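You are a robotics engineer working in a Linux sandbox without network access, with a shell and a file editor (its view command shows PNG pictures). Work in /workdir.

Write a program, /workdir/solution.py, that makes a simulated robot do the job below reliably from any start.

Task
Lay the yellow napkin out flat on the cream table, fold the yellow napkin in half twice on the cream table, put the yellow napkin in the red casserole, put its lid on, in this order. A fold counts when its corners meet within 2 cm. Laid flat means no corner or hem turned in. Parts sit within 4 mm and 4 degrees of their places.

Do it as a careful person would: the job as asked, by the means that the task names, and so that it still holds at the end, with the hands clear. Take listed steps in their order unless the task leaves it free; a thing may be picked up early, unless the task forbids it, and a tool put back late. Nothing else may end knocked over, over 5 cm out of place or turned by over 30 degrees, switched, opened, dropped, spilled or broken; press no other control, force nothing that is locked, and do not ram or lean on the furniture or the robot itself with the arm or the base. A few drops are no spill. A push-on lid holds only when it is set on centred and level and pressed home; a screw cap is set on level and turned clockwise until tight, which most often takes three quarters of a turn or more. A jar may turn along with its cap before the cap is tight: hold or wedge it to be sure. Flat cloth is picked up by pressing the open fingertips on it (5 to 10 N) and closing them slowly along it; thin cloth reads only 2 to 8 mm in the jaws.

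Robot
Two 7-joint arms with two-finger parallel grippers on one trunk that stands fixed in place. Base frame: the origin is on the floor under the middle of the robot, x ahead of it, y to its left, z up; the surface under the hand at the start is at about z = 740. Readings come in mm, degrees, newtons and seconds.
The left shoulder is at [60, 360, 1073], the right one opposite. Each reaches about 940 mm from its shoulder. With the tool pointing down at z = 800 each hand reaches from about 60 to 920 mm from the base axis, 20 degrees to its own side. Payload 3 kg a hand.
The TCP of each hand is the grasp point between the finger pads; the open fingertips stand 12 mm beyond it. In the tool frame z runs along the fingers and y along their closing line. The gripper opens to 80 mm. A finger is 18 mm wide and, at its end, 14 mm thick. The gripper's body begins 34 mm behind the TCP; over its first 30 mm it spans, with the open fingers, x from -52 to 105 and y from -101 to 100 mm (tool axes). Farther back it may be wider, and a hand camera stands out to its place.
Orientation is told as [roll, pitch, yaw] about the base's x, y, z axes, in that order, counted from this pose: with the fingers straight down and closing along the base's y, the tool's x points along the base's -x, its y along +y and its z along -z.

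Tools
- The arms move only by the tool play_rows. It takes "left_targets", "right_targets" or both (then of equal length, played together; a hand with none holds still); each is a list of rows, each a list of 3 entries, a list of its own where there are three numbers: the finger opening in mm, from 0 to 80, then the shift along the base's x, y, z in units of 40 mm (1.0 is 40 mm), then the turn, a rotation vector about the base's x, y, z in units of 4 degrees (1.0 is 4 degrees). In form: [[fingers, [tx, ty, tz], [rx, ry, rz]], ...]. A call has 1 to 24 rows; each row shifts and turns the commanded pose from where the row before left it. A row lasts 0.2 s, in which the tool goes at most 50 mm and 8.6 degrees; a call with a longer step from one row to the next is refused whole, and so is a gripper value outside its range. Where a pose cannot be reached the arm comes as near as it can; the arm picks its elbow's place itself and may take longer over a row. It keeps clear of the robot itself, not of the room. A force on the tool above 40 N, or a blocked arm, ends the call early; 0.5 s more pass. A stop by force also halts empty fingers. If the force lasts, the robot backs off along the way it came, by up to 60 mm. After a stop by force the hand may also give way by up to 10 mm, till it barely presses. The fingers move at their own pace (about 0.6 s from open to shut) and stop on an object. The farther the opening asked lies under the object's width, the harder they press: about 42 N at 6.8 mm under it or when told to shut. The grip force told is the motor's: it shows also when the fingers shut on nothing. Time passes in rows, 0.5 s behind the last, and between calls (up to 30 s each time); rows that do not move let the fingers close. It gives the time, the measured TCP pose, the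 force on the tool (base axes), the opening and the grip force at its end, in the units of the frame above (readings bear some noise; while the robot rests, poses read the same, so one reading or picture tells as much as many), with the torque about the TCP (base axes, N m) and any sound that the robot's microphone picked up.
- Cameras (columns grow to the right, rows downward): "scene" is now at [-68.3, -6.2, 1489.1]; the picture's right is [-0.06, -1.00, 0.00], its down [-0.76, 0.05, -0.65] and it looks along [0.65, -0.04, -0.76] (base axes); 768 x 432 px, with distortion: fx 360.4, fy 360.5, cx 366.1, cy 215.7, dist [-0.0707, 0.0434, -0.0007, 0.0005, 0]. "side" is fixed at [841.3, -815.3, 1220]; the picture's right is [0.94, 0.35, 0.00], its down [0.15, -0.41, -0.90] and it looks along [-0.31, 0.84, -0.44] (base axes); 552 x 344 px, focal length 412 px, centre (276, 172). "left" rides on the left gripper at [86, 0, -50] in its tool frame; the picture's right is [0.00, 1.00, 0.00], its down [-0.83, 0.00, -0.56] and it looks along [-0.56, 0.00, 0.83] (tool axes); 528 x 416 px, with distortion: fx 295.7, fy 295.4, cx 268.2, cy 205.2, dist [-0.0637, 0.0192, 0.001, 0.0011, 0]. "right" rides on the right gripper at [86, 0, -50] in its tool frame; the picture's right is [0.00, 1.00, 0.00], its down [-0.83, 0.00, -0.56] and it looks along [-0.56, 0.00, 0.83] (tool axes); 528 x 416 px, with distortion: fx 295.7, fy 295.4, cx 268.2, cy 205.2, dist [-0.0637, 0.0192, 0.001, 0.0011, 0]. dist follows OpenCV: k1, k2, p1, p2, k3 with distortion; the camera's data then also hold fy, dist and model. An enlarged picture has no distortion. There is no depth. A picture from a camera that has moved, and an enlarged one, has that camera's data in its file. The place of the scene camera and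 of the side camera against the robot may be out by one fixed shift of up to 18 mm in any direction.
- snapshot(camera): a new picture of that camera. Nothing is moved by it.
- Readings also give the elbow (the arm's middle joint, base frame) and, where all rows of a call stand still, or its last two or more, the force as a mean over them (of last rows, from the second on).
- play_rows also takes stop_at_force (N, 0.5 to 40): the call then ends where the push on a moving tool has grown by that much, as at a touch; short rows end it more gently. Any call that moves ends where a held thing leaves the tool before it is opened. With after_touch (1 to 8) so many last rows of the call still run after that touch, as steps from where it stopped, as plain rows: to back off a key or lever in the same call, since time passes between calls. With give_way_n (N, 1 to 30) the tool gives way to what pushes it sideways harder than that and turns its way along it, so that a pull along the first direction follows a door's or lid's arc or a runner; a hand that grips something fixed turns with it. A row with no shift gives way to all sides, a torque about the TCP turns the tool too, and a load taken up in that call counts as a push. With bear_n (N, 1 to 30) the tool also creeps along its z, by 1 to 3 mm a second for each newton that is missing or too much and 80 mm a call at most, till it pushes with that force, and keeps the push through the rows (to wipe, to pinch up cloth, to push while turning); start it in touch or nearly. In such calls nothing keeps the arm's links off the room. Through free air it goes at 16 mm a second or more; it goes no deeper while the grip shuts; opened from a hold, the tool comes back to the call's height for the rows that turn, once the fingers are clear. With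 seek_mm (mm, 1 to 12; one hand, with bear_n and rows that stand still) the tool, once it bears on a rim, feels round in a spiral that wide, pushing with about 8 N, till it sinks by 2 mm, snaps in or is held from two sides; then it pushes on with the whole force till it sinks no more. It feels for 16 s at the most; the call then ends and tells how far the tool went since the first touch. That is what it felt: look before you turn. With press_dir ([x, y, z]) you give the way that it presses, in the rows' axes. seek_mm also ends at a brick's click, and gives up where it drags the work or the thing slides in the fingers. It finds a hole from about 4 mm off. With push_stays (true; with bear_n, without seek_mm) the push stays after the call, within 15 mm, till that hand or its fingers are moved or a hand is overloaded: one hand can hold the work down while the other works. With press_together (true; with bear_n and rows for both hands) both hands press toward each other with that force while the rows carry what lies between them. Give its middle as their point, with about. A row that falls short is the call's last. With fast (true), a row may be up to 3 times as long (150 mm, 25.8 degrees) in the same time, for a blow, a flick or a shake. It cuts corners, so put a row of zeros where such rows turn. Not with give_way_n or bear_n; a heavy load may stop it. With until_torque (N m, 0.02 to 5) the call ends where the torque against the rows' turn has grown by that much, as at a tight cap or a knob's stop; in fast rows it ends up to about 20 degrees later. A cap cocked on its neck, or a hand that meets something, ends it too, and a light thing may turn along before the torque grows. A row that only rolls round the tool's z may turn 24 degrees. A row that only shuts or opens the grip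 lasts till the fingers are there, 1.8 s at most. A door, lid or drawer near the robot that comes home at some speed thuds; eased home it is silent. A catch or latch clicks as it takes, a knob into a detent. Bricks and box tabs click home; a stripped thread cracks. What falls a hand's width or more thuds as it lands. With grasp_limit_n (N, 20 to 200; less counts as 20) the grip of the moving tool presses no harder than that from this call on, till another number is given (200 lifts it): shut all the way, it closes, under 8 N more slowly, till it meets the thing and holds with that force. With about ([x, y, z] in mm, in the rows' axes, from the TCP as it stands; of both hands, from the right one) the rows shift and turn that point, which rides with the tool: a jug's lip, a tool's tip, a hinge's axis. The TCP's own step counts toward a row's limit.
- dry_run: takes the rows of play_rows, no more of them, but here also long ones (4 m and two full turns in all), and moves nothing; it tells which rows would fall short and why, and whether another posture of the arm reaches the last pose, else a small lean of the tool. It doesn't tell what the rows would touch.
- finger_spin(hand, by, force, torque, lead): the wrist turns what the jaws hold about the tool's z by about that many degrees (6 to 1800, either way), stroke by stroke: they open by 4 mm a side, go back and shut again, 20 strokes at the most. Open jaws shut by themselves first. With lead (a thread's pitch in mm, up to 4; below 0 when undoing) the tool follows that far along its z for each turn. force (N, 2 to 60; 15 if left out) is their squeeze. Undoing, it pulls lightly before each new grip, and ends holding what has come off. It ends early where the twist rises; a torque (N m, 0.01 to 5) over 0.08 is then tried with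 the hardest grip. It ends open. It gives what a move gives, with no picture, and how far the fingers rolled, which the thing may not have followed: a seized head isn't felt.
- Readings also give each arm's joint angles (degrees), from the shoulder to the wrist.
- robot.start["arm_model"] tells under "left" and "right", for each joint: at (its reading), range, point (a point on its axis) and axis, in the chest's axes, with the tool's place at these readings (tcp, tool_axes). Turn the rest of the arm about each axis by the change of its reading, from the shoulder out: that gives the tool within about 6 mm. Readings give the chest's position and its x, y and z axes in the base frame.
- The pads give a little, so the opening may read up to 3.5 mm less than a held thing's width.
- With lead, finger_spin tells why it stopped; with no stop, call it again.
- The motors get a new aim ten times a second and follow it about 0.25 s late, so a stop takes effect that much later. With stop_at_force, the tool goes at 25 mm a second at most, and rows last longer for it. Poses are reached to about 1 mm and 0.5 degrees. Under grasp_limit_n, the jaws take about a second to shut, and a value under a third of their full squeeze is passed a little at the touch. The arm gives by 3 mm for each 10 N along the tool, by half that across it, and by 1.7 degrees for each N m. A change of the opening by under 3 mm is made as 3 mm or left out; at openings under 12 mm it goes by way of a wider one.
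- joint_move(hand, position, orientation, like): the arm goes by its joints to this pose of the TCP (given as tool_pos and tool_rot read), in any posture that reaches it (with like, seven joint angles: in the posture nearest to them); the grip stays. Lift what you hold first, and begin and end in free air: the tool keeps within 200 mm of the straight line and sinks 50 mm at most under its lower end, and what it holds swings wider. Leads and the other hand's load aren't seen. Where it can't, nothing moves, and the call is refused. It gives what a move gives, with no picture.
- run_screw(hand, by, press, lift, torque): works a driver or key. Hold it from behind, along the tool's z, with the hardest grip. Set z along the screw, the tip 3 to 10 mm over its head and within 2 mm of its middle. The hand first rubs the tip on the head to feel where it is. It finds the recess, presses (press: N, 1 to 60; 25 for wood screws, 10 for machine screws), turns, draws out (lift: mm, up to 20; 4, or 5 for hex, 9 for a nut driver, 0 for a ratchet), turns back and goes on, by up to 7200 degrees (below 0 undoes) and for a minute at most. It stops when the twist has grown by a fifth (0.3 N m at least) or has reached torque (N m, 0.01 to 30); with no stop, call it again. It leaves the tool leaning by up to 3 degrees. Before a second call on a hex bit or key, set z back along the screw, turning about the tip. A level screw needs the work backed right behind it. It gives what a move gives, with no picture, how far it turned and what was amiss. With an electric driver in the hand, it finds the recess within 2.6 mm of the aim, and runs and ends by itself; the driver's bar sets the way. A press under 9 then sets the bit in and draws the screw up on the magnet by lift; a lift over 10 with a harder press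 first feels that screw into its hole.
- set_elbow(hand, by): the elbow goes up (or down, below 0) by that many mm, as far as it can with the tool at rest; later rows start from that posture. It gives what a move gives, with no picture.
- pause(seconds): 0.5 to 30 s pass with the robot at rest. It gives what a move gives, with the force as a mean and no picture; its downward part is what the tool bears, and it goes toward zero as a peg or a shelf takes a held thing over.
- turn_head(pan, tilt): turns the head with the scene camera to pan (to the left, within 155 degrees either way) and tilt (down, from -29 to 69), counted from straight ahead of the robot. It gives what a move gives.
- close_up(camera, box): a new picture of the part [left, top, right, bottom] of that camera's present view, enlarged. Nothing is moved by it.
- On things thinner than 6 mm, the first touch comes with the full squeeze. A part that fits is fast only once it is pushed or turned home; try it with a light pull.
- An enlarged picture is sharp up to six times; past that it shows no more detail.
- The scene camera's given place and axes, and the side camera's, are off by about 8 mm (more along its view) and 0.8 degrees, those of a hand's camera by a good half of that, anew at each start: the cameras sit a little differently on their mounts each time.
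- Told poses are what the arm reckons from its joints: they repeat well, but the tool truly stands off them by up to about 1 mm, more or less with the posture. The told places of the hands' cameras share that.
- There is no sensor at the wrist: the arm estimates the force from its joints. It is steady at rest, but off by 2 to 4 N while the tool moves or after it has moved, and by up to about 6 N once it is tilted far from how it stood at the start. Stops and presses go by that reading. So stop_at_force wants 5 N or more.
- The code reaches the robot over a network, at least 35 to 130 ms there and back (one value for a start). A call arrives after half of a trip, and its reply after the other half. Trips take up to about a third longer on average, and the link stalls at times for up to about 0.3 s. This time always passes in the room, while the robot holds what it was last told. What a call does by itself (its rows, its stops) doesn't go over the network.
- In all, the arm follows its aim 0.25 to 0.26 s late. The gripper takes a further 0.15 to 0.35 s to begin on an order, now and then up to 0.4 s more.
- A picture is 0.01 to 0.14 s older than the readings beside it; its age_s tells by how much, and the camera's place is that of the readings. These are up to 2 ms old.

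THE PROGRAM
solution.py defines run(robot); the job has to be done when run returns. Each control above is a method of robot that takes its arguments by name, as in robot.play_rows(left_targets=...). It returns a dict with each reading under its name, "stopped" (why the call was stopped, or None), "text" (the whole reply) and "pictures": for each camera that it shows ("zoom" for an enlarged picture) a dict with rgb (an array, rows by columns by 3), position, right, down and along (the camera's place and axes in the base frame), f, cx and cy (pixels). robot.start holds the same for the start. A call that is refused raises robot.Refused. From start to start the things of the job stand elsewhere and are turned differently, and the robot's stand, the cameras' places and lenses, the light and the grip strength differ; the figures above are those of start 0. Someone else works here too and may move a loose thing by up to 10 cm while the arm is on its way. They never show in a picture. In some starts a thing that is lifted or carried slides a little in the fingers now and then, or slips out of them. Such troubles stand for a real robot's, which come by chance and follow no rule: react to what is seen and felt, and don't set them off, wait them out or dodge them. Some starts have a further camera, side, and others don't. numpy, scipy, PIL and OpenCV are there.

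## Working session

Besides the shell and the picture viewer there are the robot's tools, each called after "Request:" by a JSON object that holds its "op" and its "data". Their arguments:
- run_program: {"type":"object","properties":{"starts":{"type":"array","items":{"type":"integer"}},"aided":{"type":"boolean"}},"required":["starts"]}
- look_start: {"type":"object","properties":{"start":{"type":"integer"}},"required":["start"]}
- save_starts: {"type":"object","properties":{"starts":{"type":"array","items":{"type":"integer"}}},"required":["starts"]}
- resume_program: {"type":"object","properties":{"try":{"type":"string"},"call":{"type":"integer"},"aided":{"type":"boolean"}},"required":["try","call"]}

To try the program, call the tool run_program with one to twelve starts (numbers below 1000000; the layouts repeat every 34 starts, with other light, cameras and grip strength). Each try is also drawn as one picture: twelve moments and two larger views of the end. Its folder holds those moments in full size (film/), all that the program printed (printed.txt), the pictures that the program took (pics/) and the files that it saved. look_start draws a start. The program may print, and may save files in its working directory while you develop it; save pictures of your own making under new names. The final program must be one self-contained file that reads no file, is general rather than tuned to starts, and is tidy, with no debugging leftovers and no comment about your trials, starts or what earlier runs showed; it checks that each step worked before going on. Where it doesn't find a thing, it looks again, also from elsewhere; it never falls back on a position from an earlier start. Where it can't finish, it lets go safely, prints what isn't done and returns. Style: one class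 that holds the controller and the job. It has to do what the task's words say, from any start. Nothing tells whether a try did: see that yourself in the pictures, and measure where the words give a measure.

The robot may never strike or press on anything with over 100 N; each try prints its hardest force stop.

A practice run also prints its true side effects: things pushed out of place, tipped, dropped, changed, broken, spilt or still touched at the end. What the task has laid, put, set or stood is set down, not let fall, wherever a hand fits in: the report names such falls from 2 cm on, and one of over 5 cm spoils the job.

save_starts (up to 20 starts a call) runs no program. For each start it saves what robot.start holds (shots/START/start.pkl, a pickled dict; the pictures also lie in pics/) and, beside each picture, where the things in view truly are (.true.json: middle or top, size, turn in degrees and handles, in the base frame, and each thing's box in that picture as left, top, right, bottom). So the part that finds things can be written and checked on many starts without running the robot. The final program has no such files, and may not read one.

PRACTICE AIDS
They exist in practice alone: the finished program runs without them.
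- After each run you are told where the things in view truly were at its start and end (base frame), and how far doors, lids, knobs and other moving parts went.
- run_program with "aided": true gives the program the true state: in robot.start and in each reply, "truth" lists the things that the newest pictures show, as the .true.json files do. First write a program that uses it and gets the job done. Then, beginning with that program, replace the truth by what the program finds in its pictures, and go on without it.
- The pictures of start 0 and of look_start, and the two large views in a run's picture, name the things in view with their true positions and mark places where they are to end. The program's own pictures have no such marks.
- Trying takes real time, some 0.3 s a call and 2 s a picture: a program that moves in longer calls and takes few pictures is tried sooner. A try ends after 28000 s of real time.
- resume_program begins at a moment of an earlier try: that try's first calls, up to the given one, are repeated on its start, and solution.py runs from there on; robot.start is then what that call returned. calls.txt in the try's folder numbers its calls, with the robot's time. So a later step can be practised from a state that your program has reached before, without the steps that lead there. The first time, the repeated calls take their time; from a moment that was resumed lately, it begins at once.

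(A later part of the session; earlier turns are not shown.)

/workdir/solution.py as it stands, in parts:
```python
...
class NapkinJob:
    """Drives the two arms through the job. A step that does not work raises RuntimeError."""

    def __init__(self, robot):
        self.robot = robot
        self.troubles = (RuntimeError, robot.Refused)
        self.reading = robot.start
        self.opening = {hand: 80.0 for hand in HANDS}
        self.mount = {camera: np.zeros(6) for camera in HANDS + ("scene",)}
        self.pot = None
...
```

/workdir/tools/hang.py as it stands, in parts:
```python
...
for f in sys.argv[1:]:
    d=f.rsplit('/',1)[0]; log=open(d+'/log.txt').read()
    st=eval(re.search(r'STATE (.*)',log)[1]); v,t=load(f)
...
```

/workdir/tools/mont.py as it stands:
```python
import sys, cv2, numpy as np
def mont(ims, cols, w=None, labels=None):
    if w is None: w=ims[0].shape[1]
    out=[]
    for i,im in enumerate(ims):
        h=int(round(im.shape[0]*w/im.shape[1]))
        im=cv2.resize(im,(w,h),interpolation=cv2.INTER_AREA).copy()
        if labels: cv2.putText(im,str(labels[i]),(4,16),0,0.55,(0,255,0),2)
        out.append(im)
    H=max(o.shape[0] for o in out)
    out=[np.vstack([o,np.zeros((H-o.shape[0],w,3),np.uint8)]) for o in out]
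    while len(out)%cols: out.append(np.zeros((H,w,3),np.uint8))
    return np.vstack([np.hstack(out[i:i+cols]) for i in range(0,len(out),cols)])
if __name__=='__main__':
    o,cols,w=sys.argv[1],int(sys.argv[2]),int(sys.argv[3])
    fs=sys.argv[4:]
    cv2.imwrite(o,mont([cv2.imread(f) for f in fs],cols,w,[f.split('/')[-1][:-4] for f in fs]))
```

View /workdir/view/m0.png

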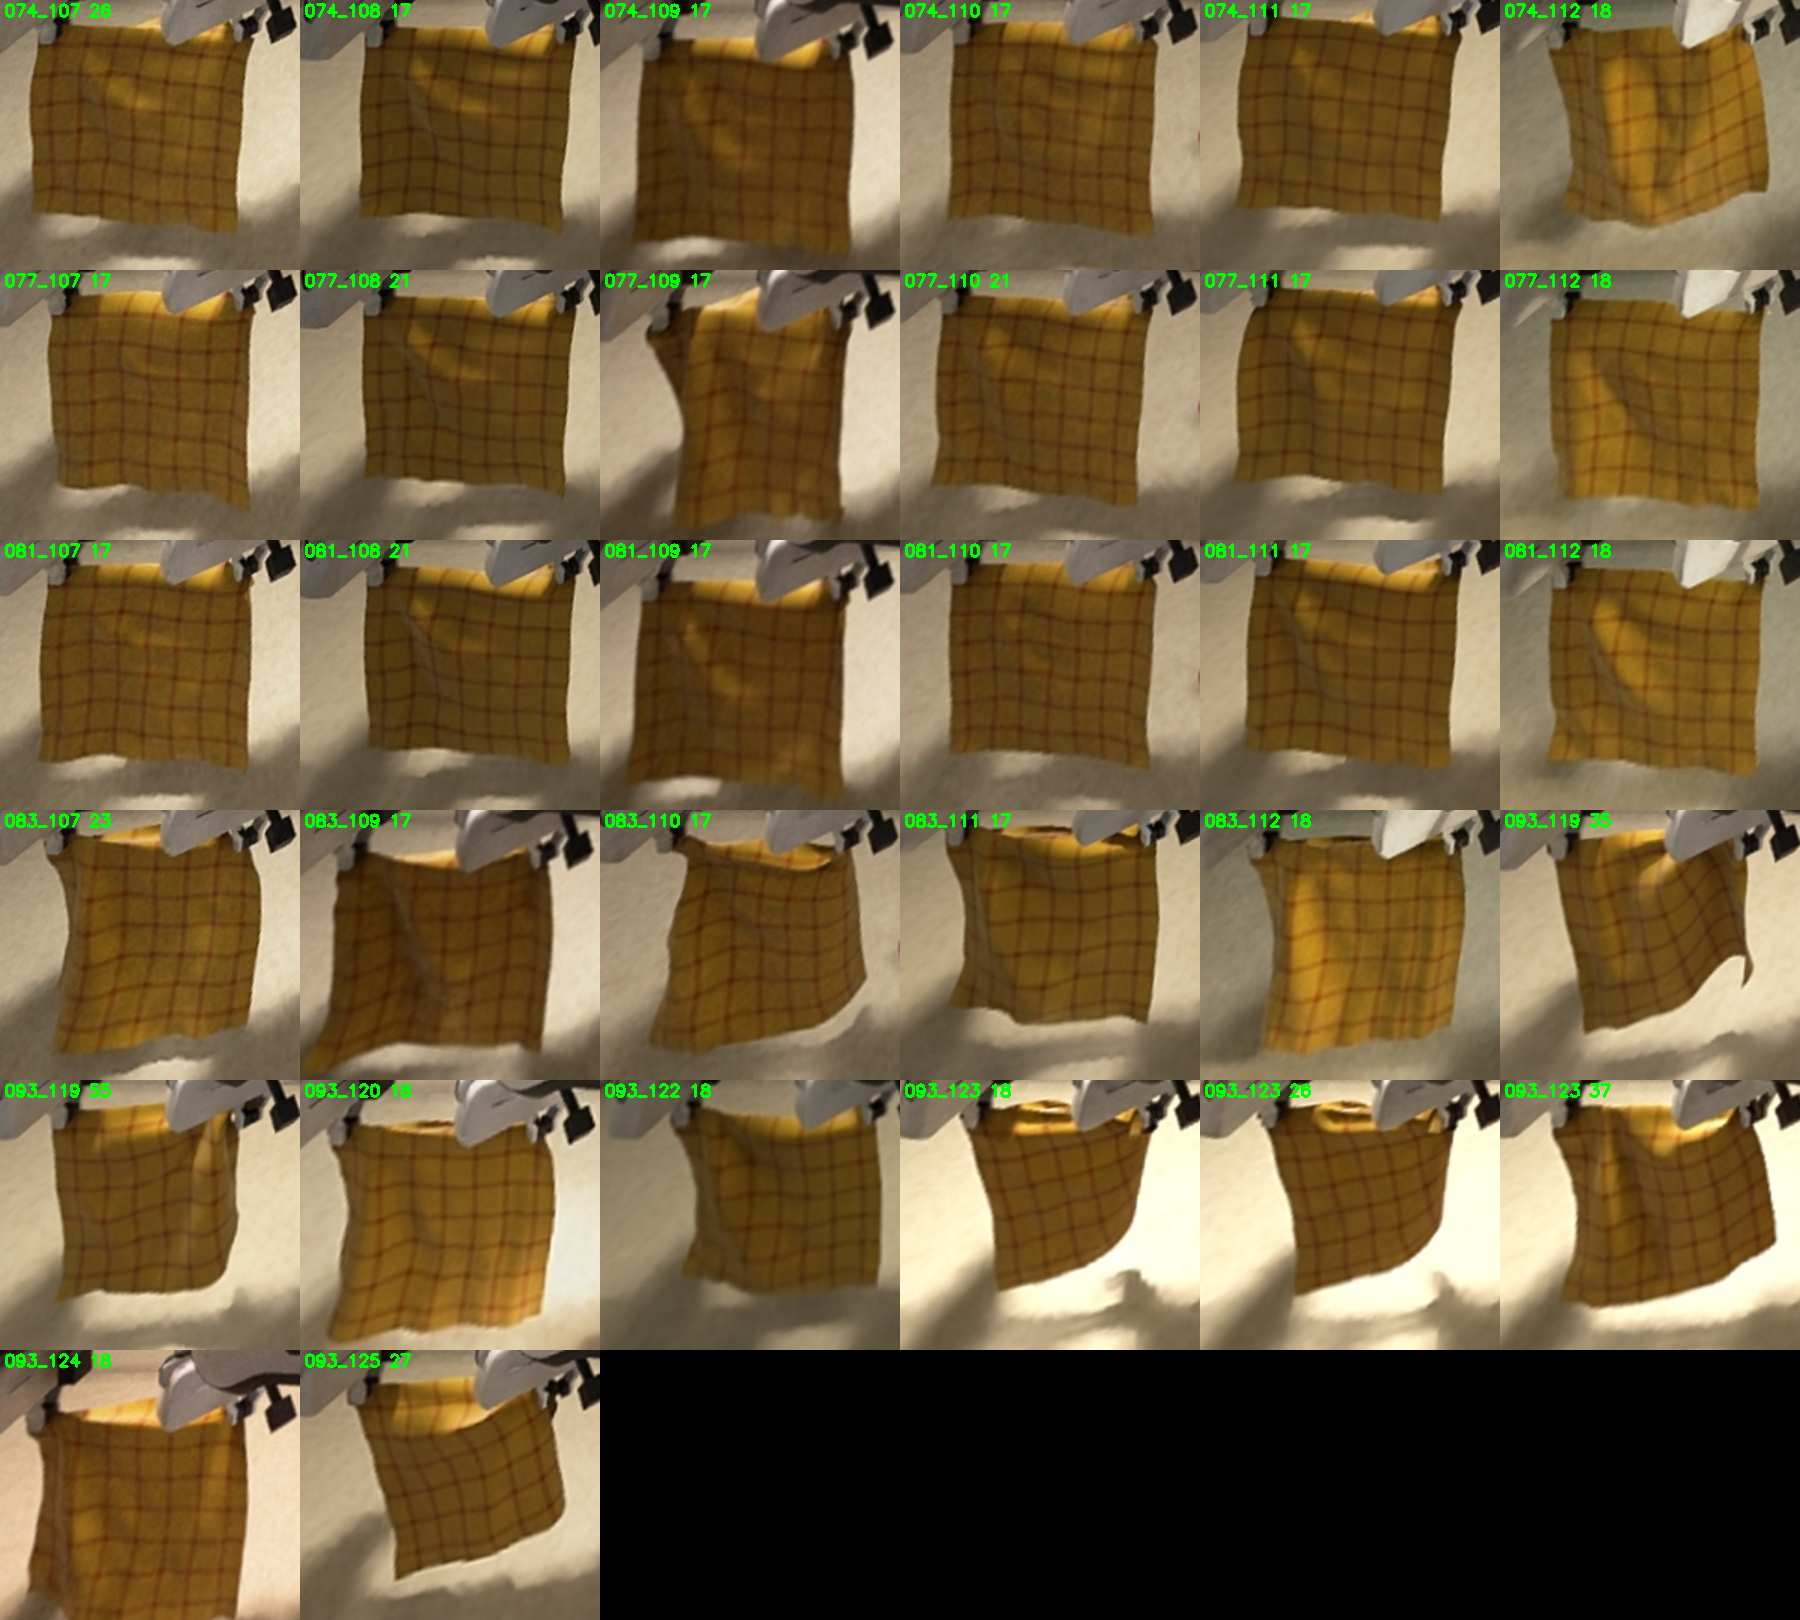

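```bash
cd /workdir; diff <(sed -n '/def spots_to_pinch\|def pick_up/,/def first_fold/p' runs/081_start107/solution.py) <(sed -n '/def spots_to_pinch\|def pick_up/,/def first_fold/p' runs/083_start107/solution.py); for r in 081 083 093; do grep -H "^pinch\|pic.*pick_up\|pic.*lay_tri\|^take_hang" runs/${r}_*/log.txt | sed 's/runs\///; s/\/log.txt//; s/ q \[.*//; s/_start/ /' | cut -c1-170 | awk '{c[$1$2]++; if(c[$1$2]<6) print}' | head -20; done
```

```text
081 107:pinch 32 53 [] gaps 79.9 2.2 L [ 450.   499.7 1060. ] R [ 515.1 -472.5  765. ]
081 107:take_hanging_tip 44 70 375.04517654764646 gaps 1.8 2.2 L [ 517.7 -106.5  958.8] R [ 520.2  -59.7 1309.9]
081 107:  pic 16 call 49 lay_triangle open 0.71 top 771 pair 198 all 373 oc [[395, 461, 741], [346, 269, 741], [531, 446, 741], [312, 640, 741]]
081 107:pinch 54 97 [] gaps 2.0 2.2 L [496.  451.9 765.5] R [334.9 274.9 763.8]
081 108:pinch 32 55 [] gaps 80.0 2.2 L [ 449.8  499.4 1059.6] R [ 517.3 -352.4  766. ]
081 108:take_hanging_tip 44 75 392.1200387799134 gaps 1.6 2.2 L [521.6 -81.8 939.5] R [ 520.7  -59.9 1309.9]
081 108:  pic 16 call 49 lay_triangle open 0.54 top 777 pair 202 all 381 oc [[409, 464, 741], [338, 275, 741], [348, 479, 742], [324, 656, 744]]
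081 108:take_hanging_tip 63 114 394.6543563679775 gaps 1.8 2.2 L [510.4 -45.8 937.6] R [ 520.2  -58.8 1310. ]
081 108:  pic 20 call 68 lay_triangle open 0.74 top 771 pair 206 all 380 oc [[379, 478, 741], [340, 276, 741], [529, 465, 741], [305, 654, 741]]
081 108:pinch 73 146 [] gaps 2.4 2.2 L [492.5 469.7 765.5] R [334.9 275.2 764.2]
081 109:pinch 32 54 [] gaps 80.0 2.3 L [ 449.9  500.  1059.8] R [ 503.3 -481.3  765.6]
081 109:take_hanging_tip 44 74 376.85398319790863 gaps 1.6 2.3 L [513.2 -87.1 955.6] R [ 520.7  -60.6 1310.4]
081 109:  pic 16 call 49 lay_triangle open 0.75 top 776 pair 212 all 380 oc [[360, 479, 741], [345, 268, 741], [532, 450, 741], [324, 647, 748]]
081 109:pinch 54 106 [] gaps 2.4 2.3 L [495.4 456.5 764.5] R [333.  275.7 763.8]
081 110:pinch 32 54 [] gaps 80.0 2.0 L [ 450.7  500.3 1059.8] R [ 529.1 -299.4  764.2]
081 110:take_hanging_tip 44 75 377.9325289313497 gaps 2.0 2.0 L [524.5 -83.5 953. ] R [ 520.3  -60.5 1309.6]
081 110:  pic 16 call 49 lay_triangle open 0.62 top 765 pair 235 all 371 oc [[442, 445, 741], [347, 268, 741], [530, 454, 741], [307, 637, 741]]
081 110:pinch 54 109 [] gaps 2.3 2.0 L [492.2 460.  764.2] R [335.2 275.7 763.3]
081 111:pinch 32 55 [] gaps 80.0 1.8 L [ 449.8  499.7 1059.8] R [ 486.6 -334.7  765.9]
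081 111:take_hanging_tip 45 74 393.39330628006974 gaps 1.7 1.8 L [507.9 -83.  939.1] R [ 519.6  -60.2 1310.3]
083 107:pinch 32 53 [] gaps 79.9 2.0 L [ 450.3  499.3 1059.8] R [ 528.3 -478.4  765.6]
083 107:take_hanging_tip 67 101 370.1444947267919 gaps 1.6 2.0 L [ 508.  -105.8  963.4] R [ 520.1  -59.8 1310.3]
083 107:  pic 22 call 72 lay_triangle open 0.57 top 777 pair 226 all 346 oc [[537, 433, 741], [340, 290, 745], [391, 510, 742], [334, 636, 751]]
083 107:pinch 77 133 [] gaps 2.3 2.0 L [498.4 440.2 764.9] R [334.6 274.5 764.3]
083 108:pinch 32 58 [] gaps 80.0 3.8 L [ 450.3  500.2 1059.6] R [ 532.  -355.8  765.2]
083 108:take_hanging_tip 45 78 365.8318655029385 gaps 1.8 3.8 L [475.1 -76.8 967.9] R [ 520.   -60.4 1310. ]
083 108:  pic 16 call 50 lay_triangle open 0.51 top 770 pair 239 all 344 oc [[489, 477, 741], [314, 289, 741], [514, 419, 741], [314, 633, 743]]
083 108:take_hanging_tip 80 134 374.6834989687319 gaps 1.8 3.8 L [492.5 -27.  959.5] R [ 520.2  -59.3 1309.7]
083 108:  pic 26 call 85 lay_triangle open 0.5 top 768 pair 240 all 345 oc [[486, 480, 741], [314, 288, 741], [509, 426, 741], [301, 633, 744]]
083 108:take_hanging_tip 99 172 372.6741766181989 gaps 1.8 3.6 L [479.9 -42.4 961.5] R [ 520.2  -60.1 1310.5]
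083 108:  pic 30 call 104 lay_triangle open 0.51 top 770 pair 240 all 346 oc [[479, 482, 741], [313, 287, 741], [509, 426, 741], [301, 633, 743]]
083 109:pinch 32 50 [] gaps 80.0 2.0 L [ 449.9  499.9 1059.9] R [ 515.2 -488.1  765.6]
083 109:take_hanging_tip 45 72 385.5010750707229 gaps 1.6 2.0 L [568.7 -22.1 951.3] R [ 520.   -59.8 1310.4]
083 109:  pic 16 call 50 lay_triangle open 0.51 top 771 pair 236 all 340 oc [[529, 450, 741], [330, 288, 751], [475, 474, 741], [303, 627, 741]]
083 109:pinch 55 106 [] gaps 2.4 1.9 L [489.1 452.7 766.2] R [333.7 275.7 763.7]
083 110:pinch 32 54 [] gaps 80.0 2.3 L [ 450.1  499.4 1059.8] R [ 538.6 -309.   763.9]
083 110:take_hanging_tip 44 73 352.1108817818792 gaps 2.3 2.3 L [495.8 -75.  980.3] R [ 520.2  -60.1 1309.9]
083 110:  pic 16 call 49 lay_triangle open 0.49 top 770 pair 250 all 362 oc [[520, 449, 741], [335, 278, 755], [490, 469, 742], [307, 639, 741]]
083 110:pinch 55 104 [] gaps 2.0 2.0 L [480.8 453.3 764.9] R [334.4 275.  764.2]
083 111:pinch 32 54 [] gaps 80.0 2.3 L [ 450.   499.6 1060.1] R [ 495.1 -343.5  765.5]
093 119:  pic 13 call 33 pick_up open 0.54 top 767 pair 179 all 405 oc [[531, -287, 741], [427, -380, 742], [619, -223, 742], [798, -218, 749]]
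093 119:pinch 39 59 [] gaps 80.0 2.0 L [ 430.  590. 1060.] R [ 465.  -370.2  763.3]
093 119:take_hanging_tip 52 81 372.2193114574465 gaps 1.7 2.0 L [ 567.9 -114.6  964.1] R [ 520.1  -60.  1310.1]
093 119:  pic 17 call 58 lay_triangle open 0.46 top 769 pair 278 all 321 oc [[518, 444, 741], [340, 290, 752], [505, 412, 741], [294, 608, 753]]
093 119:take_hanging_tip 94 148 376.34318284886456 gaps 1.7 2.0 L [574.6 -95.4 958.9] R [ 520.9  -59.8 1310.2]
093 119:  pic 27 call 100 lay_triangle open 0.44 top 780 pair 180 all 334 oc [[388, 463, 741], [343, 289, 744], [335, 497, 741], [289, 619, 741]]
093 119:take_hanging_tip 114 189 381.5999887052352 gaps 1.7 2.0 L [ 519.6 -127.9  954.3] R [ 519.8  -59.9 1310.4]
093 119:take_hanging_tip 131 220 364.04452025871893 gaps 1.7 2.0 L [ 519.7   59.7 1309.4] R [584.7 108.5 974.5]
093 119:  pic 34 call 137 lay_triangle open 0.48 top 785 pair 237 all 340 oc [[533, 432, 741], [335, 277, 754], [434, 419, 740], [300, 615, 741]]
093 119:pinch 143 253 [] gaps 2.0 2.0 L [491.1 436.9 765.6] R [335.7 273.7 765.5]
093 119:take_hanging_tip 167 291 348.12358144448217 gaps 1.7 2.0 L [487.3 -79.1 983.6] R [ 520.5  -59.8 1309.6]
093 119:  pic 39 call 173 lay_triangle open 0.47 top 776 pair 278 all 333 oc [[516, 448, 741], [335, 279, 753], [515, 434, 741], [290, 609, 758]]
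093 119:pinch 223 399 [] gaps 80.0 2.0 L [ 430.4  590.  1059.8] R [523.   39.3 833.4]
093 119:pinch 264 483 [] gaps 2.3 2.0 L [479.  442.4 765.4] R [335.4 276.9 763.9]
093 120:  pic 13 call 33 pick_up open 0.54 top 767 pair 189 all 404 oc [[639, -286, 741], [533, -378, 741], [723, -228, 743], [912, -239, 749]]
093 120:pinch 39 65 [] gaps 80.0 2.3 L [ 429.9  589.7 1059.9] R [ 571.7 -372.   764.6]
093 120:take_hanging_tip 52 86 370.7349978282441 gaps 1.7 2.3 L [ 522.  -105.8  961.3] R [ 519.9  -59.5 1309.6]
093 120:  pic 17 call 58 lay_triangle open 0.49 top 771 pair 250 all 336 oc [[523, 428, 741], [320, 278, 751], [432, 501, 744], [318, 614, 741]]
093 120:pinch 64 117 [] gaps 2.3 2.3 L [483.8 437.  762.8] R [334.2 275.2 762.6]
093 120:pinch 93 197 [] gaps 2.0 2.0 L [438.6 529.5 762.6] R [444.6 288.9 763.9]
```

```bash
cd /workdir; diff <(sed -n '/def pinch(/,/def first_fold/p' runs/081_start107/solution.py) <(sed -n '/def pinch(/,/def first_fold/p' runs/083_start107/solution.py); ls runs | awk -F_ '{print $1}' | uniq -c | tail -25 | tr '\n' ' '
```

```text
102,107c102,109
<                 inward = wrap(bearing(corner["onward"] + corner["back"]), 360, 75)
<                 spot = corner["point"] + heading(inward) * 33 + heading(inward + 90) * 4
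<                 hand = "right" if spot[1] < self.line + 35 and -25 < inward < 200 else "left"
<                 merit = 2 * (corner["real"] > REAL) + (hand == "right") + corner["real"] / 4 - spot[0] / 1000
<                 if spot[0] > self.edge + 20 and span(spot, self.pot) > 150:
<                     choices.append((merit, hand, spot, inward - 90 if hand == "right" else wrap(inward - 90, 360, -30)))
---
>                 for along, across in (("back", "onward"), ("onward", "back")):
>                     spot = corner["point"] + 22 * corner[along] + 33 * corner[across]
>                     hand = "right" if spot[1] < self.line + 35 else "left"
>                     yaw = wrap(bearing(corner[along]), 180, 0 if hand == "right" else -30)
>                     merit = 2 * (corner["real"] > REAL) + (hand == "right") + corner["real"] / 4 - spot[0] / 1000
>                     merit += corner[along][1] / 20
>                     if spot[0] > self.edge + 20 and span(spot, self.pot) > 150:
>                         choices.append((merit, hand, spot, yaw))
112c114
<             if self.pinch_up(hand, spot, yaw, 36):
---
>             if self.pinch_up(hand, spot, yaw, 48):
      1 069       8 070       6 071       6 072       6 073       6 074       1 075       1 076       6 077       1 078       1 079       1 080       6 081       1 082       6 083       6 084       1 085       1 086       1 087       1 088       6 089       1 090       1 091       1 092       6 093 
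```

```bash
cd /workdir; python3 tools/pv.py 4 260 runs/081_start107/v*pick_up*.pkl runs/081_start107/v*lay_tri*.pkl runs/083_start107/v*pick_up*.pkl runs/083_start107/v*lay_tri*.pkl runs/093_start119/v*lay_tri*.pkl runs/093_start123/v*lay_tri*.pkl; ls runs/081_start107/v*pick* runs/083_start107/v*pick*
```

```text
runs/081_start107/v12_pick_corner_right.pkl
runs/083_start107/v12_pick_corner_right.pklTraceback (most recent call last):
  File "/workdir/tools/pv.py", line 20, in <module>
    cv2.imwrite('/workdir/view/m0.png',mont([topview(f,half,raw=half==0) for f in fs],cols,min(400,1800//cols),[f.split('/')[-2].replace('start','')+' '+f.split('/')[-1][:11] for f in fs]))
                                             ~~~~~~~^^^^^^^^^^^^^^^^^^^^
  File "/workdir/tools/pv.py", line 9, in topview
    v,t=load(f); o,w=napkin_outline(v)
        ~~~~^^^
  File "/workdir/tools/pv.py", line 7, in load
    p,t=pickle.load(open(f,'rb')); return with_colours(p),{x['name']:x for x in t}
                    ~~~~^^^^^^^^
FileNotFoundError: [Errno 2] No such file or directory: 'runs/081_start107/v*pick_up*.pkl'
```

View /workdir/view/m0.png

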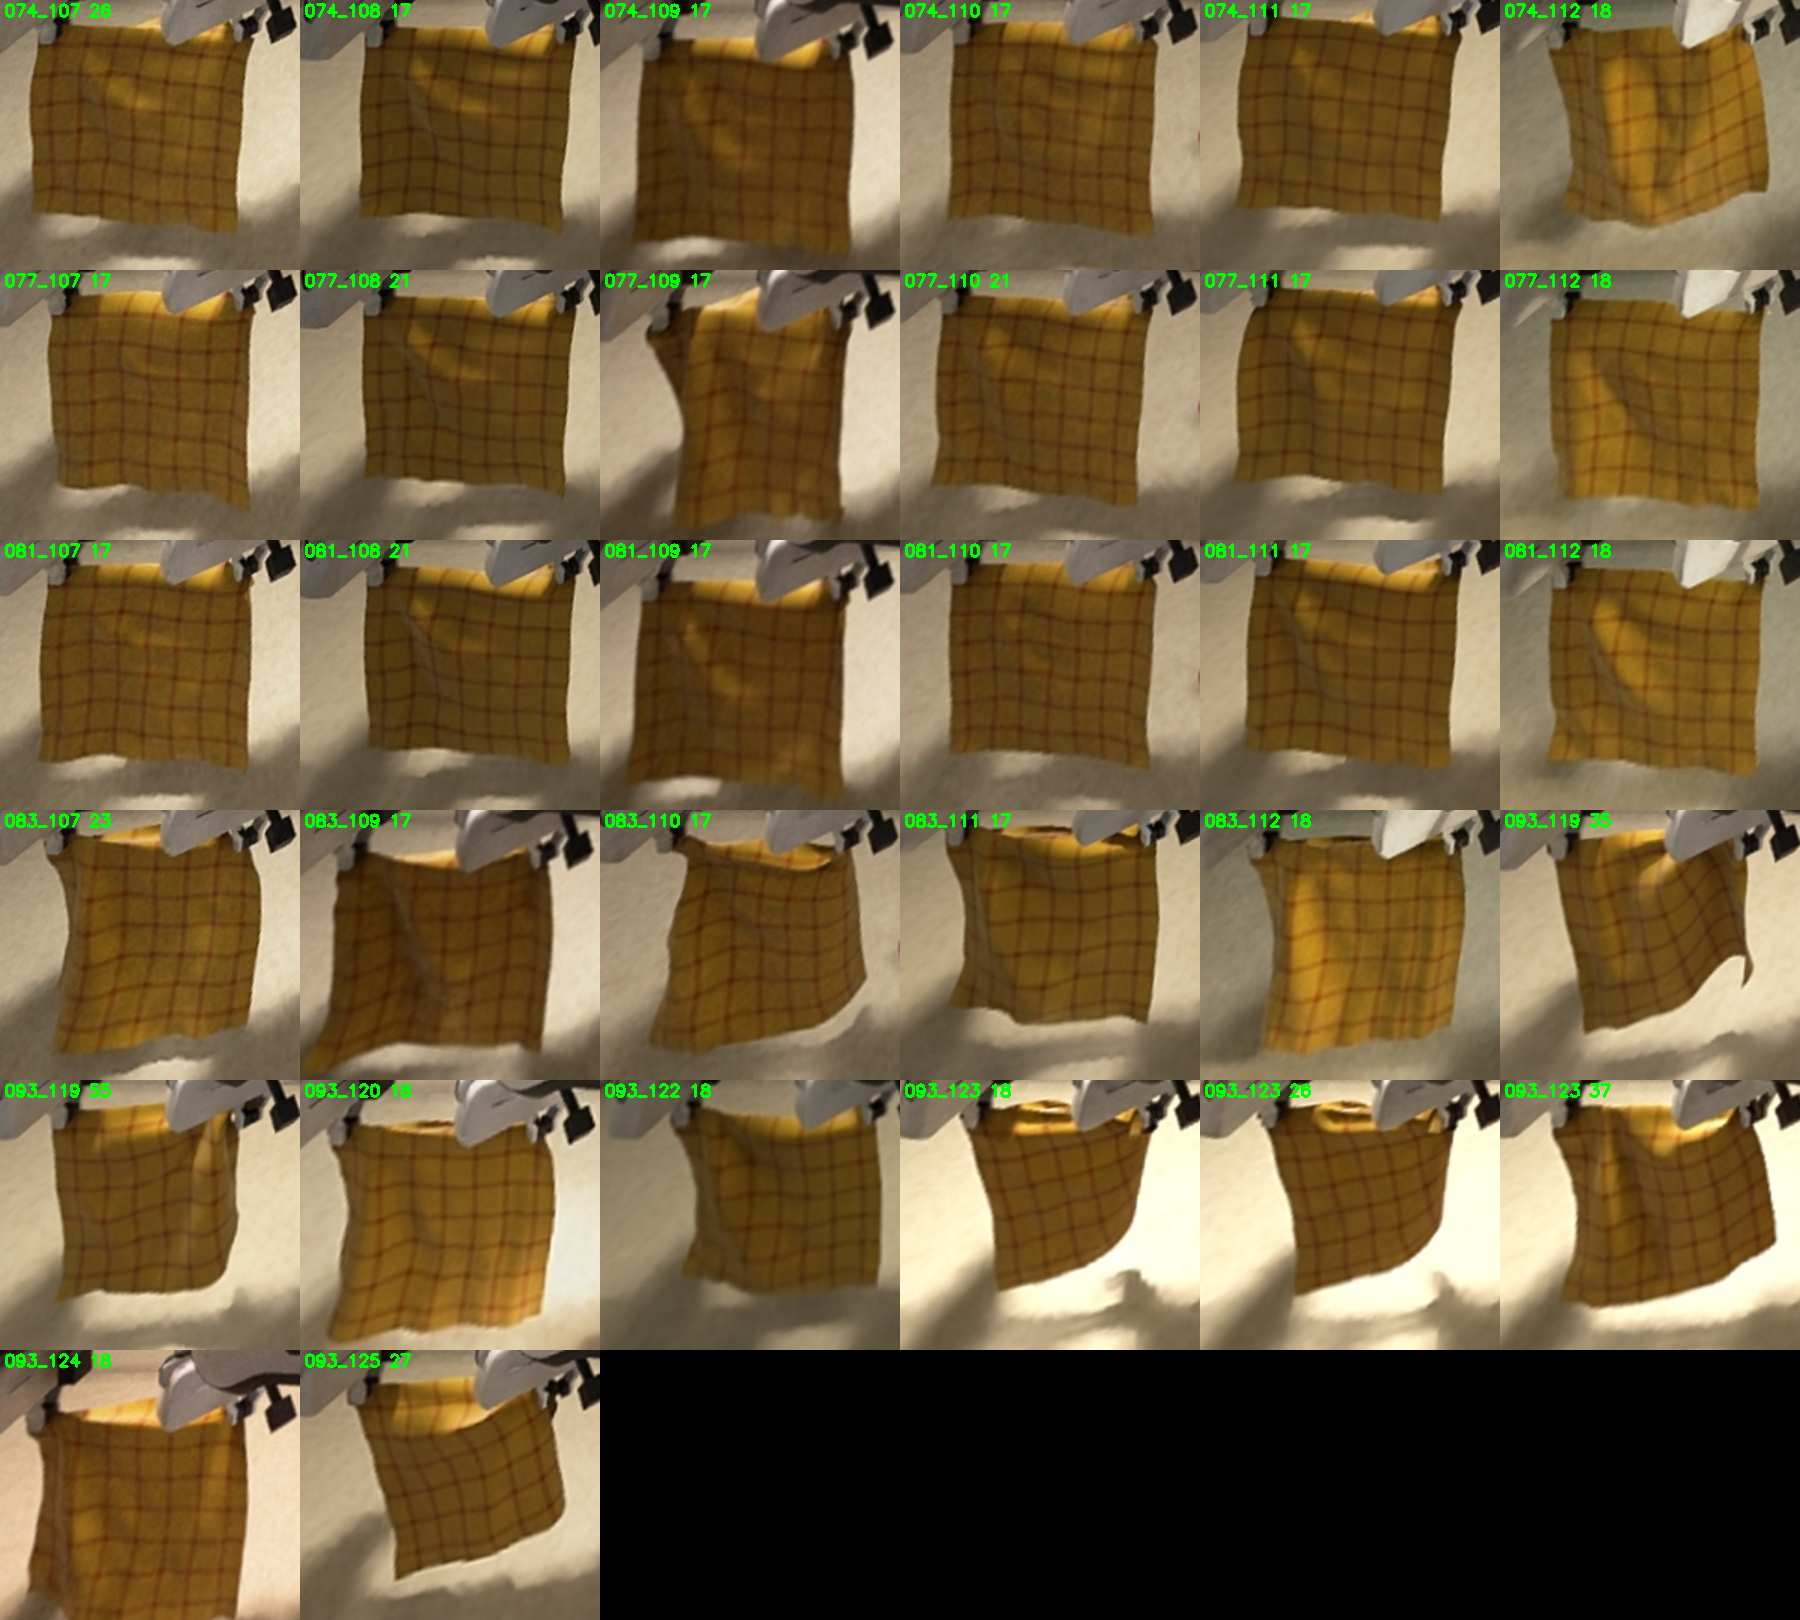

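```bash
cd /workdir; for r in 072 073 074 077 081 083 084 093; do for d in runs/${r}_*; do echo "$(basename $d | sed s/_start/\ /): $(grep -E 'pic.*(lay_tri|lay_flat)|^FAIL|^pinch.*\[.(ri|le)|^hand_over|^spread' $d/log.txt | sed -E 's/ +pic [0-9]+ call [0-9]+ //; s/ top ([0-9]+).*/\/\1/; s/lay_triangle open/T/; s/lay_flat open/FLAT/; s/^pinch.*/miss/; s/^hand_over.*/HO/; s/^spread [0-9]+ [0-9]+ ([A-Za-z]*).*/S\1/; s/RuntimeError//; s/^FAIL ([a-z_]+) [0-9]+ [0-9]+/!\1/' | cut -c1-60 | tr '\n' ' ' | cut -c1-260)"; done; done; diff <(sed -n '/def pinch(/,/def first_fold/p' runs/081_start107/solution.py) <(sed -n '/def pinch(/,/def first_fold/p' runs/082*/solution.py); ls -d runs/082*; tail -12 runs/082*/log.txt | cut -c1-200
```

```text
072 101: T 0.75/771 miss !pull_taut ('the left hand does not hold the napkin') 
072 102: T 0.76/771 !pinch ('stopped in row 1 (left hand): the held thing left t 
072 103: T 0.71/772 miss STrue miss T 0.52/764 miss STrue miss !take_hanging_tip ("the hanging napkin's tip could not be ta 
072 104: T 0.67/772 miss STrue miss T 0.58/766 STrue T 0.5/773 T 0.53/768 miss STrue !pinch ('stopped in row 1 (right hand): the held thing left  
072 105: T 0.71/770 miss STrue miss !pinch ('stopped in row 1 (right hand): the held thing left  
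072 106: !take_hanging_tip ("the hanging napkin's tip could not be ta 
073 107: T 0.74/772 STrue !first_fold ('the napkin does not lie flat') miss miss T 0.58/761 T 0.5/764 !spread ('a pose was out of reach') !lay_triangle ('stopped in row 4 (left hand): the force on t 
073 108: T 0.68/770 STrue !first_fold ('the napkin does not lie flat') miss T 0.49/761 miss !spread ('a pose was out of reach') !lay_triangle ('stopped in row 5 (left hand): the held thing 
073 109: T 0.72/770 miss STrue !first_fold ('the napkin does not lie flat') T 0.77/770 !spread ('a pose was out of reach') !lay_triangle ('stopped in row 4 (left hand): the force on t 
073 110: T 0.58/773 STrue !first_fold ('the napkin does not lie flat') miss T 0.51/763 T 0.51/767 STrue !first_fold ('the napkin does not lie flat') T 0.63/771 STrue 
073 111: T 0.64/775 STrue !first_fold ('the napkin does not lie flat') miss T 0.57/769 STrue !first_fold ('the napkin does not lie flat') T 0.5/766 T 0.52/769 miss STrue !first_fold ('the napkin does not lie flat') T 0.57/773 T 0.61/771 T 0.56/774 !lay_flat ('no second
073 112: T 0.65/774 STrue !first_fold ('the napkin does not lie flat') miss T 0.53/763 miss STrue !first_fold ('the napkin does not lie flat') T 0.56/766 STrue !first_fold ('the napkin does not lie flat') miss T 0.49/767 miss STrue !first_fold ('the napkin does not lie
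074 107: T 0.73/772 !spread ('a pose was out of reach') !lay_triangle ('stopped in row 4 (left hand): the held thing 
074 108: T 0.69/769 !spread ('a pose was out of reach') !lay_triangle ('stopped in row 4 (left hand): the force on t 
074 109: T 0.72/778 !spread ('a pose was out of reach') !lay_triangle ('stopped in row 4 (right hand): the held thin 
074 110: T 0.67/770 !spread ('a pose was out of reach') !lay_triangle ('stopped in row 4 (left hand): the force on t 
074 111: T 0.73/772 !spread ('a pose was out of reach') !lay_triangle ('stopped in row 4 (left hand): the held thing 
074 112: T 0.62/771 !spread ('a pose was out of reach') !lay_triangle ('stopped in row 3 (right hand): the held thin 
077 107: T 0.73/774 STrue !draw_in ('stopped in row 2 (left hand): the force on the to 
077 108: T 0.51/778 T 0.74/771 STrue 
077 109: T 0.48/774 STrue !draw_in ('stopped in row 1 (left hand): the force on the to 
077 110: T 0.58/778 T 0.71/773 STrue 
077 111: T 0.72/772 STrue !draw_in ('stopped in row 3 (left hand): the force on the to 
077 112: T 0.64/782 !spread ('stopped in row 3 (left hand): the arm was blocked  
081 107: T 0.71/771 STrue 
081 108: T 0.54/777 T 0.74/771 STrue 
081 109: T 0.75/776 STrue 
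081 110: T 0.62/765 STrue 
081 111: T 0.73/780 STrue 
081 112: T 0.73/773 STrue 
083 107: T 0.57/777 STrue 
083 108: T 0.51/770 T 0.5/768 T 0.51/770 !lay_flat ('no second corner came free') 
083 109: T 0.51/771 STrue 
083 110: T 0.49/770 STrue 
083 111: T 0.55/771 STrue 
083 112: T 0.54/772 STrue 
084 113: T 0.63/767 !lay_flat ('the napkin did not hang open') !lay_down ('a pose was out of reach') T 0.6/776 !lay_flat ('the napkin did not hang open') 
084 114: T 0.75/771 STrue 
084 115: T 0.45/770 STrue 
084 116: T 0.64/768 STrue 
084 117: T 0.64/768 STrue 
084 118: T 0.47/773 STrue 
093 119: T 0.46/769 T 0.44/780 HO T 0.48/785 SFalse T 0.47/776 HO !take_hanging_tip ('the left hand does not hold the napkin') HO T 0.45/788 STrue FLAT 0.84/758 !lay_flat ('the napkin does not lie flat') 
093 120: T 0.49/771 STrue FLAT 1.0/753 
093 122: T 0.64/770 STrue FLAT 1.0/745 
093 123: miss T 0.48/782 SFalse T 0.47/771 SFalse HO T 0.47/793 STrue FLAT 1.0/746 
093 124: T 0.55/776 STrue FLAT 1.0/745 
093 125: miss T 0.58/776 STrue !draw_in ('the napkin is nowhere to be seen') !pick_up ('the napkin is nowhere to be seen') 
runs/082_start107
STATE {'mount': {'left': [-0.773, -3.373, -0.059, -0.474, 0.152, -0.69], 'right': [-4.311, 3.974, -2.106, -0.051, 0.092, 0.105], 'scene': [0.0, 0.0, 0.0, 0.0, 0.0, 0.0]}, 'pot': [415.33, -120.21, 810.
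  pic 1 call 7 DEV open 0.99 top 758 pair 292 all 407 oc [[537, 223, 741], [266, 225, 743], [251, 513, 741], [544, 515, 741]]
  pic 2 call 10 DEV open 1.0 top 752 pair 291 all 412 oc [[538, 223, 741], [253, 219, 741], [247, 510, 741], [541, 513, 741]]
  pic 3 call 14 DEV open 1.0 top 751 pair 290 all 412 oc [[527, 213, 741], [242, 209, 737], [236, 499, 737], [530, 503, 741]]
  pic 4 call 17 DEV open 1.0 top 750 pair 291 all 413 oc [[527, 213, 741], [241, 208, 737], [236, 499, 737], [530, 503, 741]]
  pic 5 call 21 DEV open 1.0 top 750 pair 291 all 413 oc [[527, 213, 741], [241, 208, 737], [236, 499, 737], [530, 503, 741]]
```

```bash
cd /workdir; for d in runs/081_* runs/077_*; do echo $d; grep -E "pic" $d/log.txt | grep -v "take_hang\|lay_tri\|spread\|pick_" | cut -c1-150; done; ls runs/081_start107 | tr '\n' ' '; python3 tools/pv.py 6 200 $(for d in runs/081_*; do ls $d/v*.pkl | tail -1; done) $(for d in runs/083_*; do ls $d/v*.pkl | tail -1; done) runs/081*/v16_lay_tri* runs/083*/v16_lay_tri*
```

```text
runs/081_start107
  pic 18 call 66 draw_in open 0.66 top 757 pair 224 all 362 oc [[438, 262, 741], [235, 254, 678], [239, 529, 631], [433, 551, 741]]
  pic 19 call 75 FLAT open 0.99 top 767 pair 294 all 409 oc [[570, 260, 741], [305, 267, 767], [274, 542, 741], [569, 554, 741]]
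runs/081_start108
  pic 22 call 85 draw_in open 0.68 top 747 pair 237 all 367 oc [[431, 258, 741], [235, 268, 638], [228, 549, 647], [446, 546, 741]]
  pic 23 call 94 FLAT open 1.0 top 760 pair 293 all 414 oc [[570, 259, 741], [285, 264, 760], [270, 545, 742], [569, 552, 741]]
runs/081_start109
  pic 18 call 66 draw_in open 0.7 top 757 pair 236 all 376 oc [[445, 253, 741], [228, 251, 667], [233, 534, 651], [451, 545, 741]]
  pic 19 call 75 FLAT open 0.99 top 757 pair 295 all 414 oc [[570, 255, 741], [290, 247, 741], [271, 541, 741], [569, 549, 741]]
runs/081_start110
  pic 18 call 66 draw_in open 0.64 top 747 pair 235 all 363 oc [[418, 239, 741], [228, 253, 629], [228, 525, 642], [441, 525, 742]]
  pic 19 call 75 FLAT open 1.0 top 746 pair 291 all 417 oc [[570, 239, 741], [278, 232, 741], [271, 521, 746], [569, 530, 743]]
runs/081_start111
  pic 18 call 67 draw_in open 0.69 top 747 pair 235 all 366 oc [[430, 251, 741], [239, 261, 639], [235, 547, 649], [451, 538, 741]]
  pic 19 call 76 FLAT open 1.0 top 750 pair 294 all 416 oc [[570, 254, 741], [281, 243, 748], [269, 537, 743], [568, 544, 741]]
runs/081_start112
  pic 19 call 68 draw_in open 0.67 top 747 pair 225 all 361 oc [[430, 272, 741], [245, 269, 637], [239, 547, 632], [435, 558, 741]]
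  pic 20 call 77 FLAT open 1.0 top 750 pair 292 all 412 oc [[570, 272, 741], [282, 268, 741], [271, 554, 741], [569, 564, 741]]
runs/077_start107
  pic 18 call 66 draw_in open 0.47 top 748 pair 219 all 356 oc [[369, 241, 741], [241, 247, 577], [238, 520, 574], [380, 531, 741]]
runs/077_start108
  pic 22 call 84 draw_in open 0.53 top 748 pair 218 all 361 oc [[392, 266, 741], [236, 267, 599], [237, 543, 593], [397, 557, 741]]
  pic 23 call 93 FLAT open 1.0 top 759 pair 298 all 420 oc [[565, 270, 741], [279, 243, 759], [231, 525, 735], [526, 565, 741]]
runs/077_start109
  pic 18 call 65 draw_in open 0.58 top 757 pair 213 all 350 oc [[403, 247, 741], [258, 253, 621], [245, 532, 612], [414, 538, 741]]
runs/077_start110
  pic 22 call 84 draw_in open 0.55 top 748 pair 220 all 367 oc [[409, 259, 741], [232, 238, 618], [232, 509, 591], [389, 546, 741]]
  pic 23 call 93 FLAT open 1.0 top 755 pair 295 all 414 oc [[563, 253, 741], [276, 249, 755], [263, 538, 741], [561, 548, 741]]
runs/077_start111
  pic 18 call 66 draw_in open 0.53 top 748 pair 220 all 361 oc [[388, 265, 741], [237, 266, 596], [233, 546, 596], [398, 555, 741]]
runs/077_start112
calls.txt film film.png log.txt pics printed.txt solution.py v01_search_scene.pkl v10_survey_left.pkl v11_search_scene.pkl v12_pick_corner_right.pkl v13_take_hanging_tip_left.pkl v14_take_hanging_tip_left.pkl v15_take_hanging_tip_left.pkl v16_lay_triangle_left.pkl v17_spread_scene.pkl v18_draw_in_left.pkl v19_FLAT_left.pkl 
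```

View /workdir/view/m0.png

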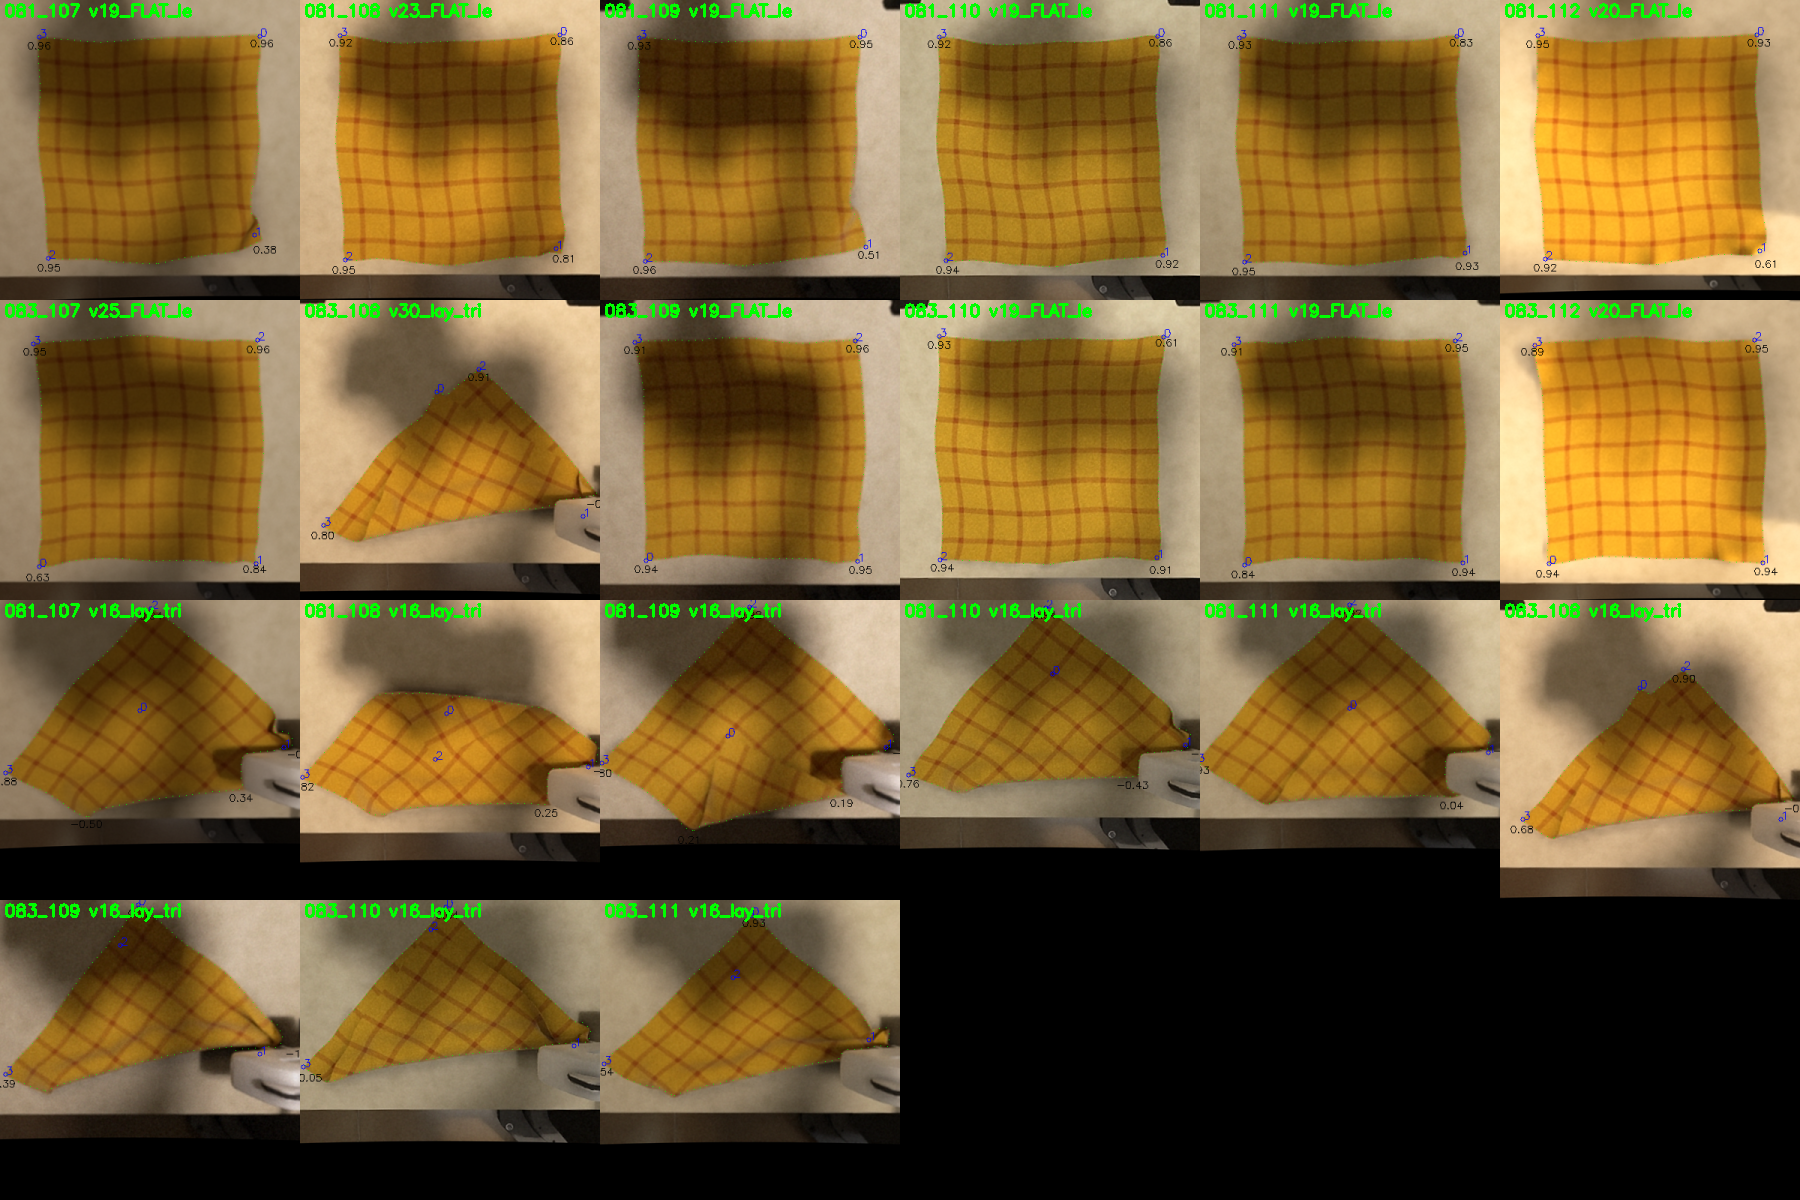

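```bash
cd /workdir; python3 tools/pv.py 4 230 runs/093*/v13_pick_up*.pkl runs/084_start11[34]/v*pick*.pkl
```

```text
(no output)
```

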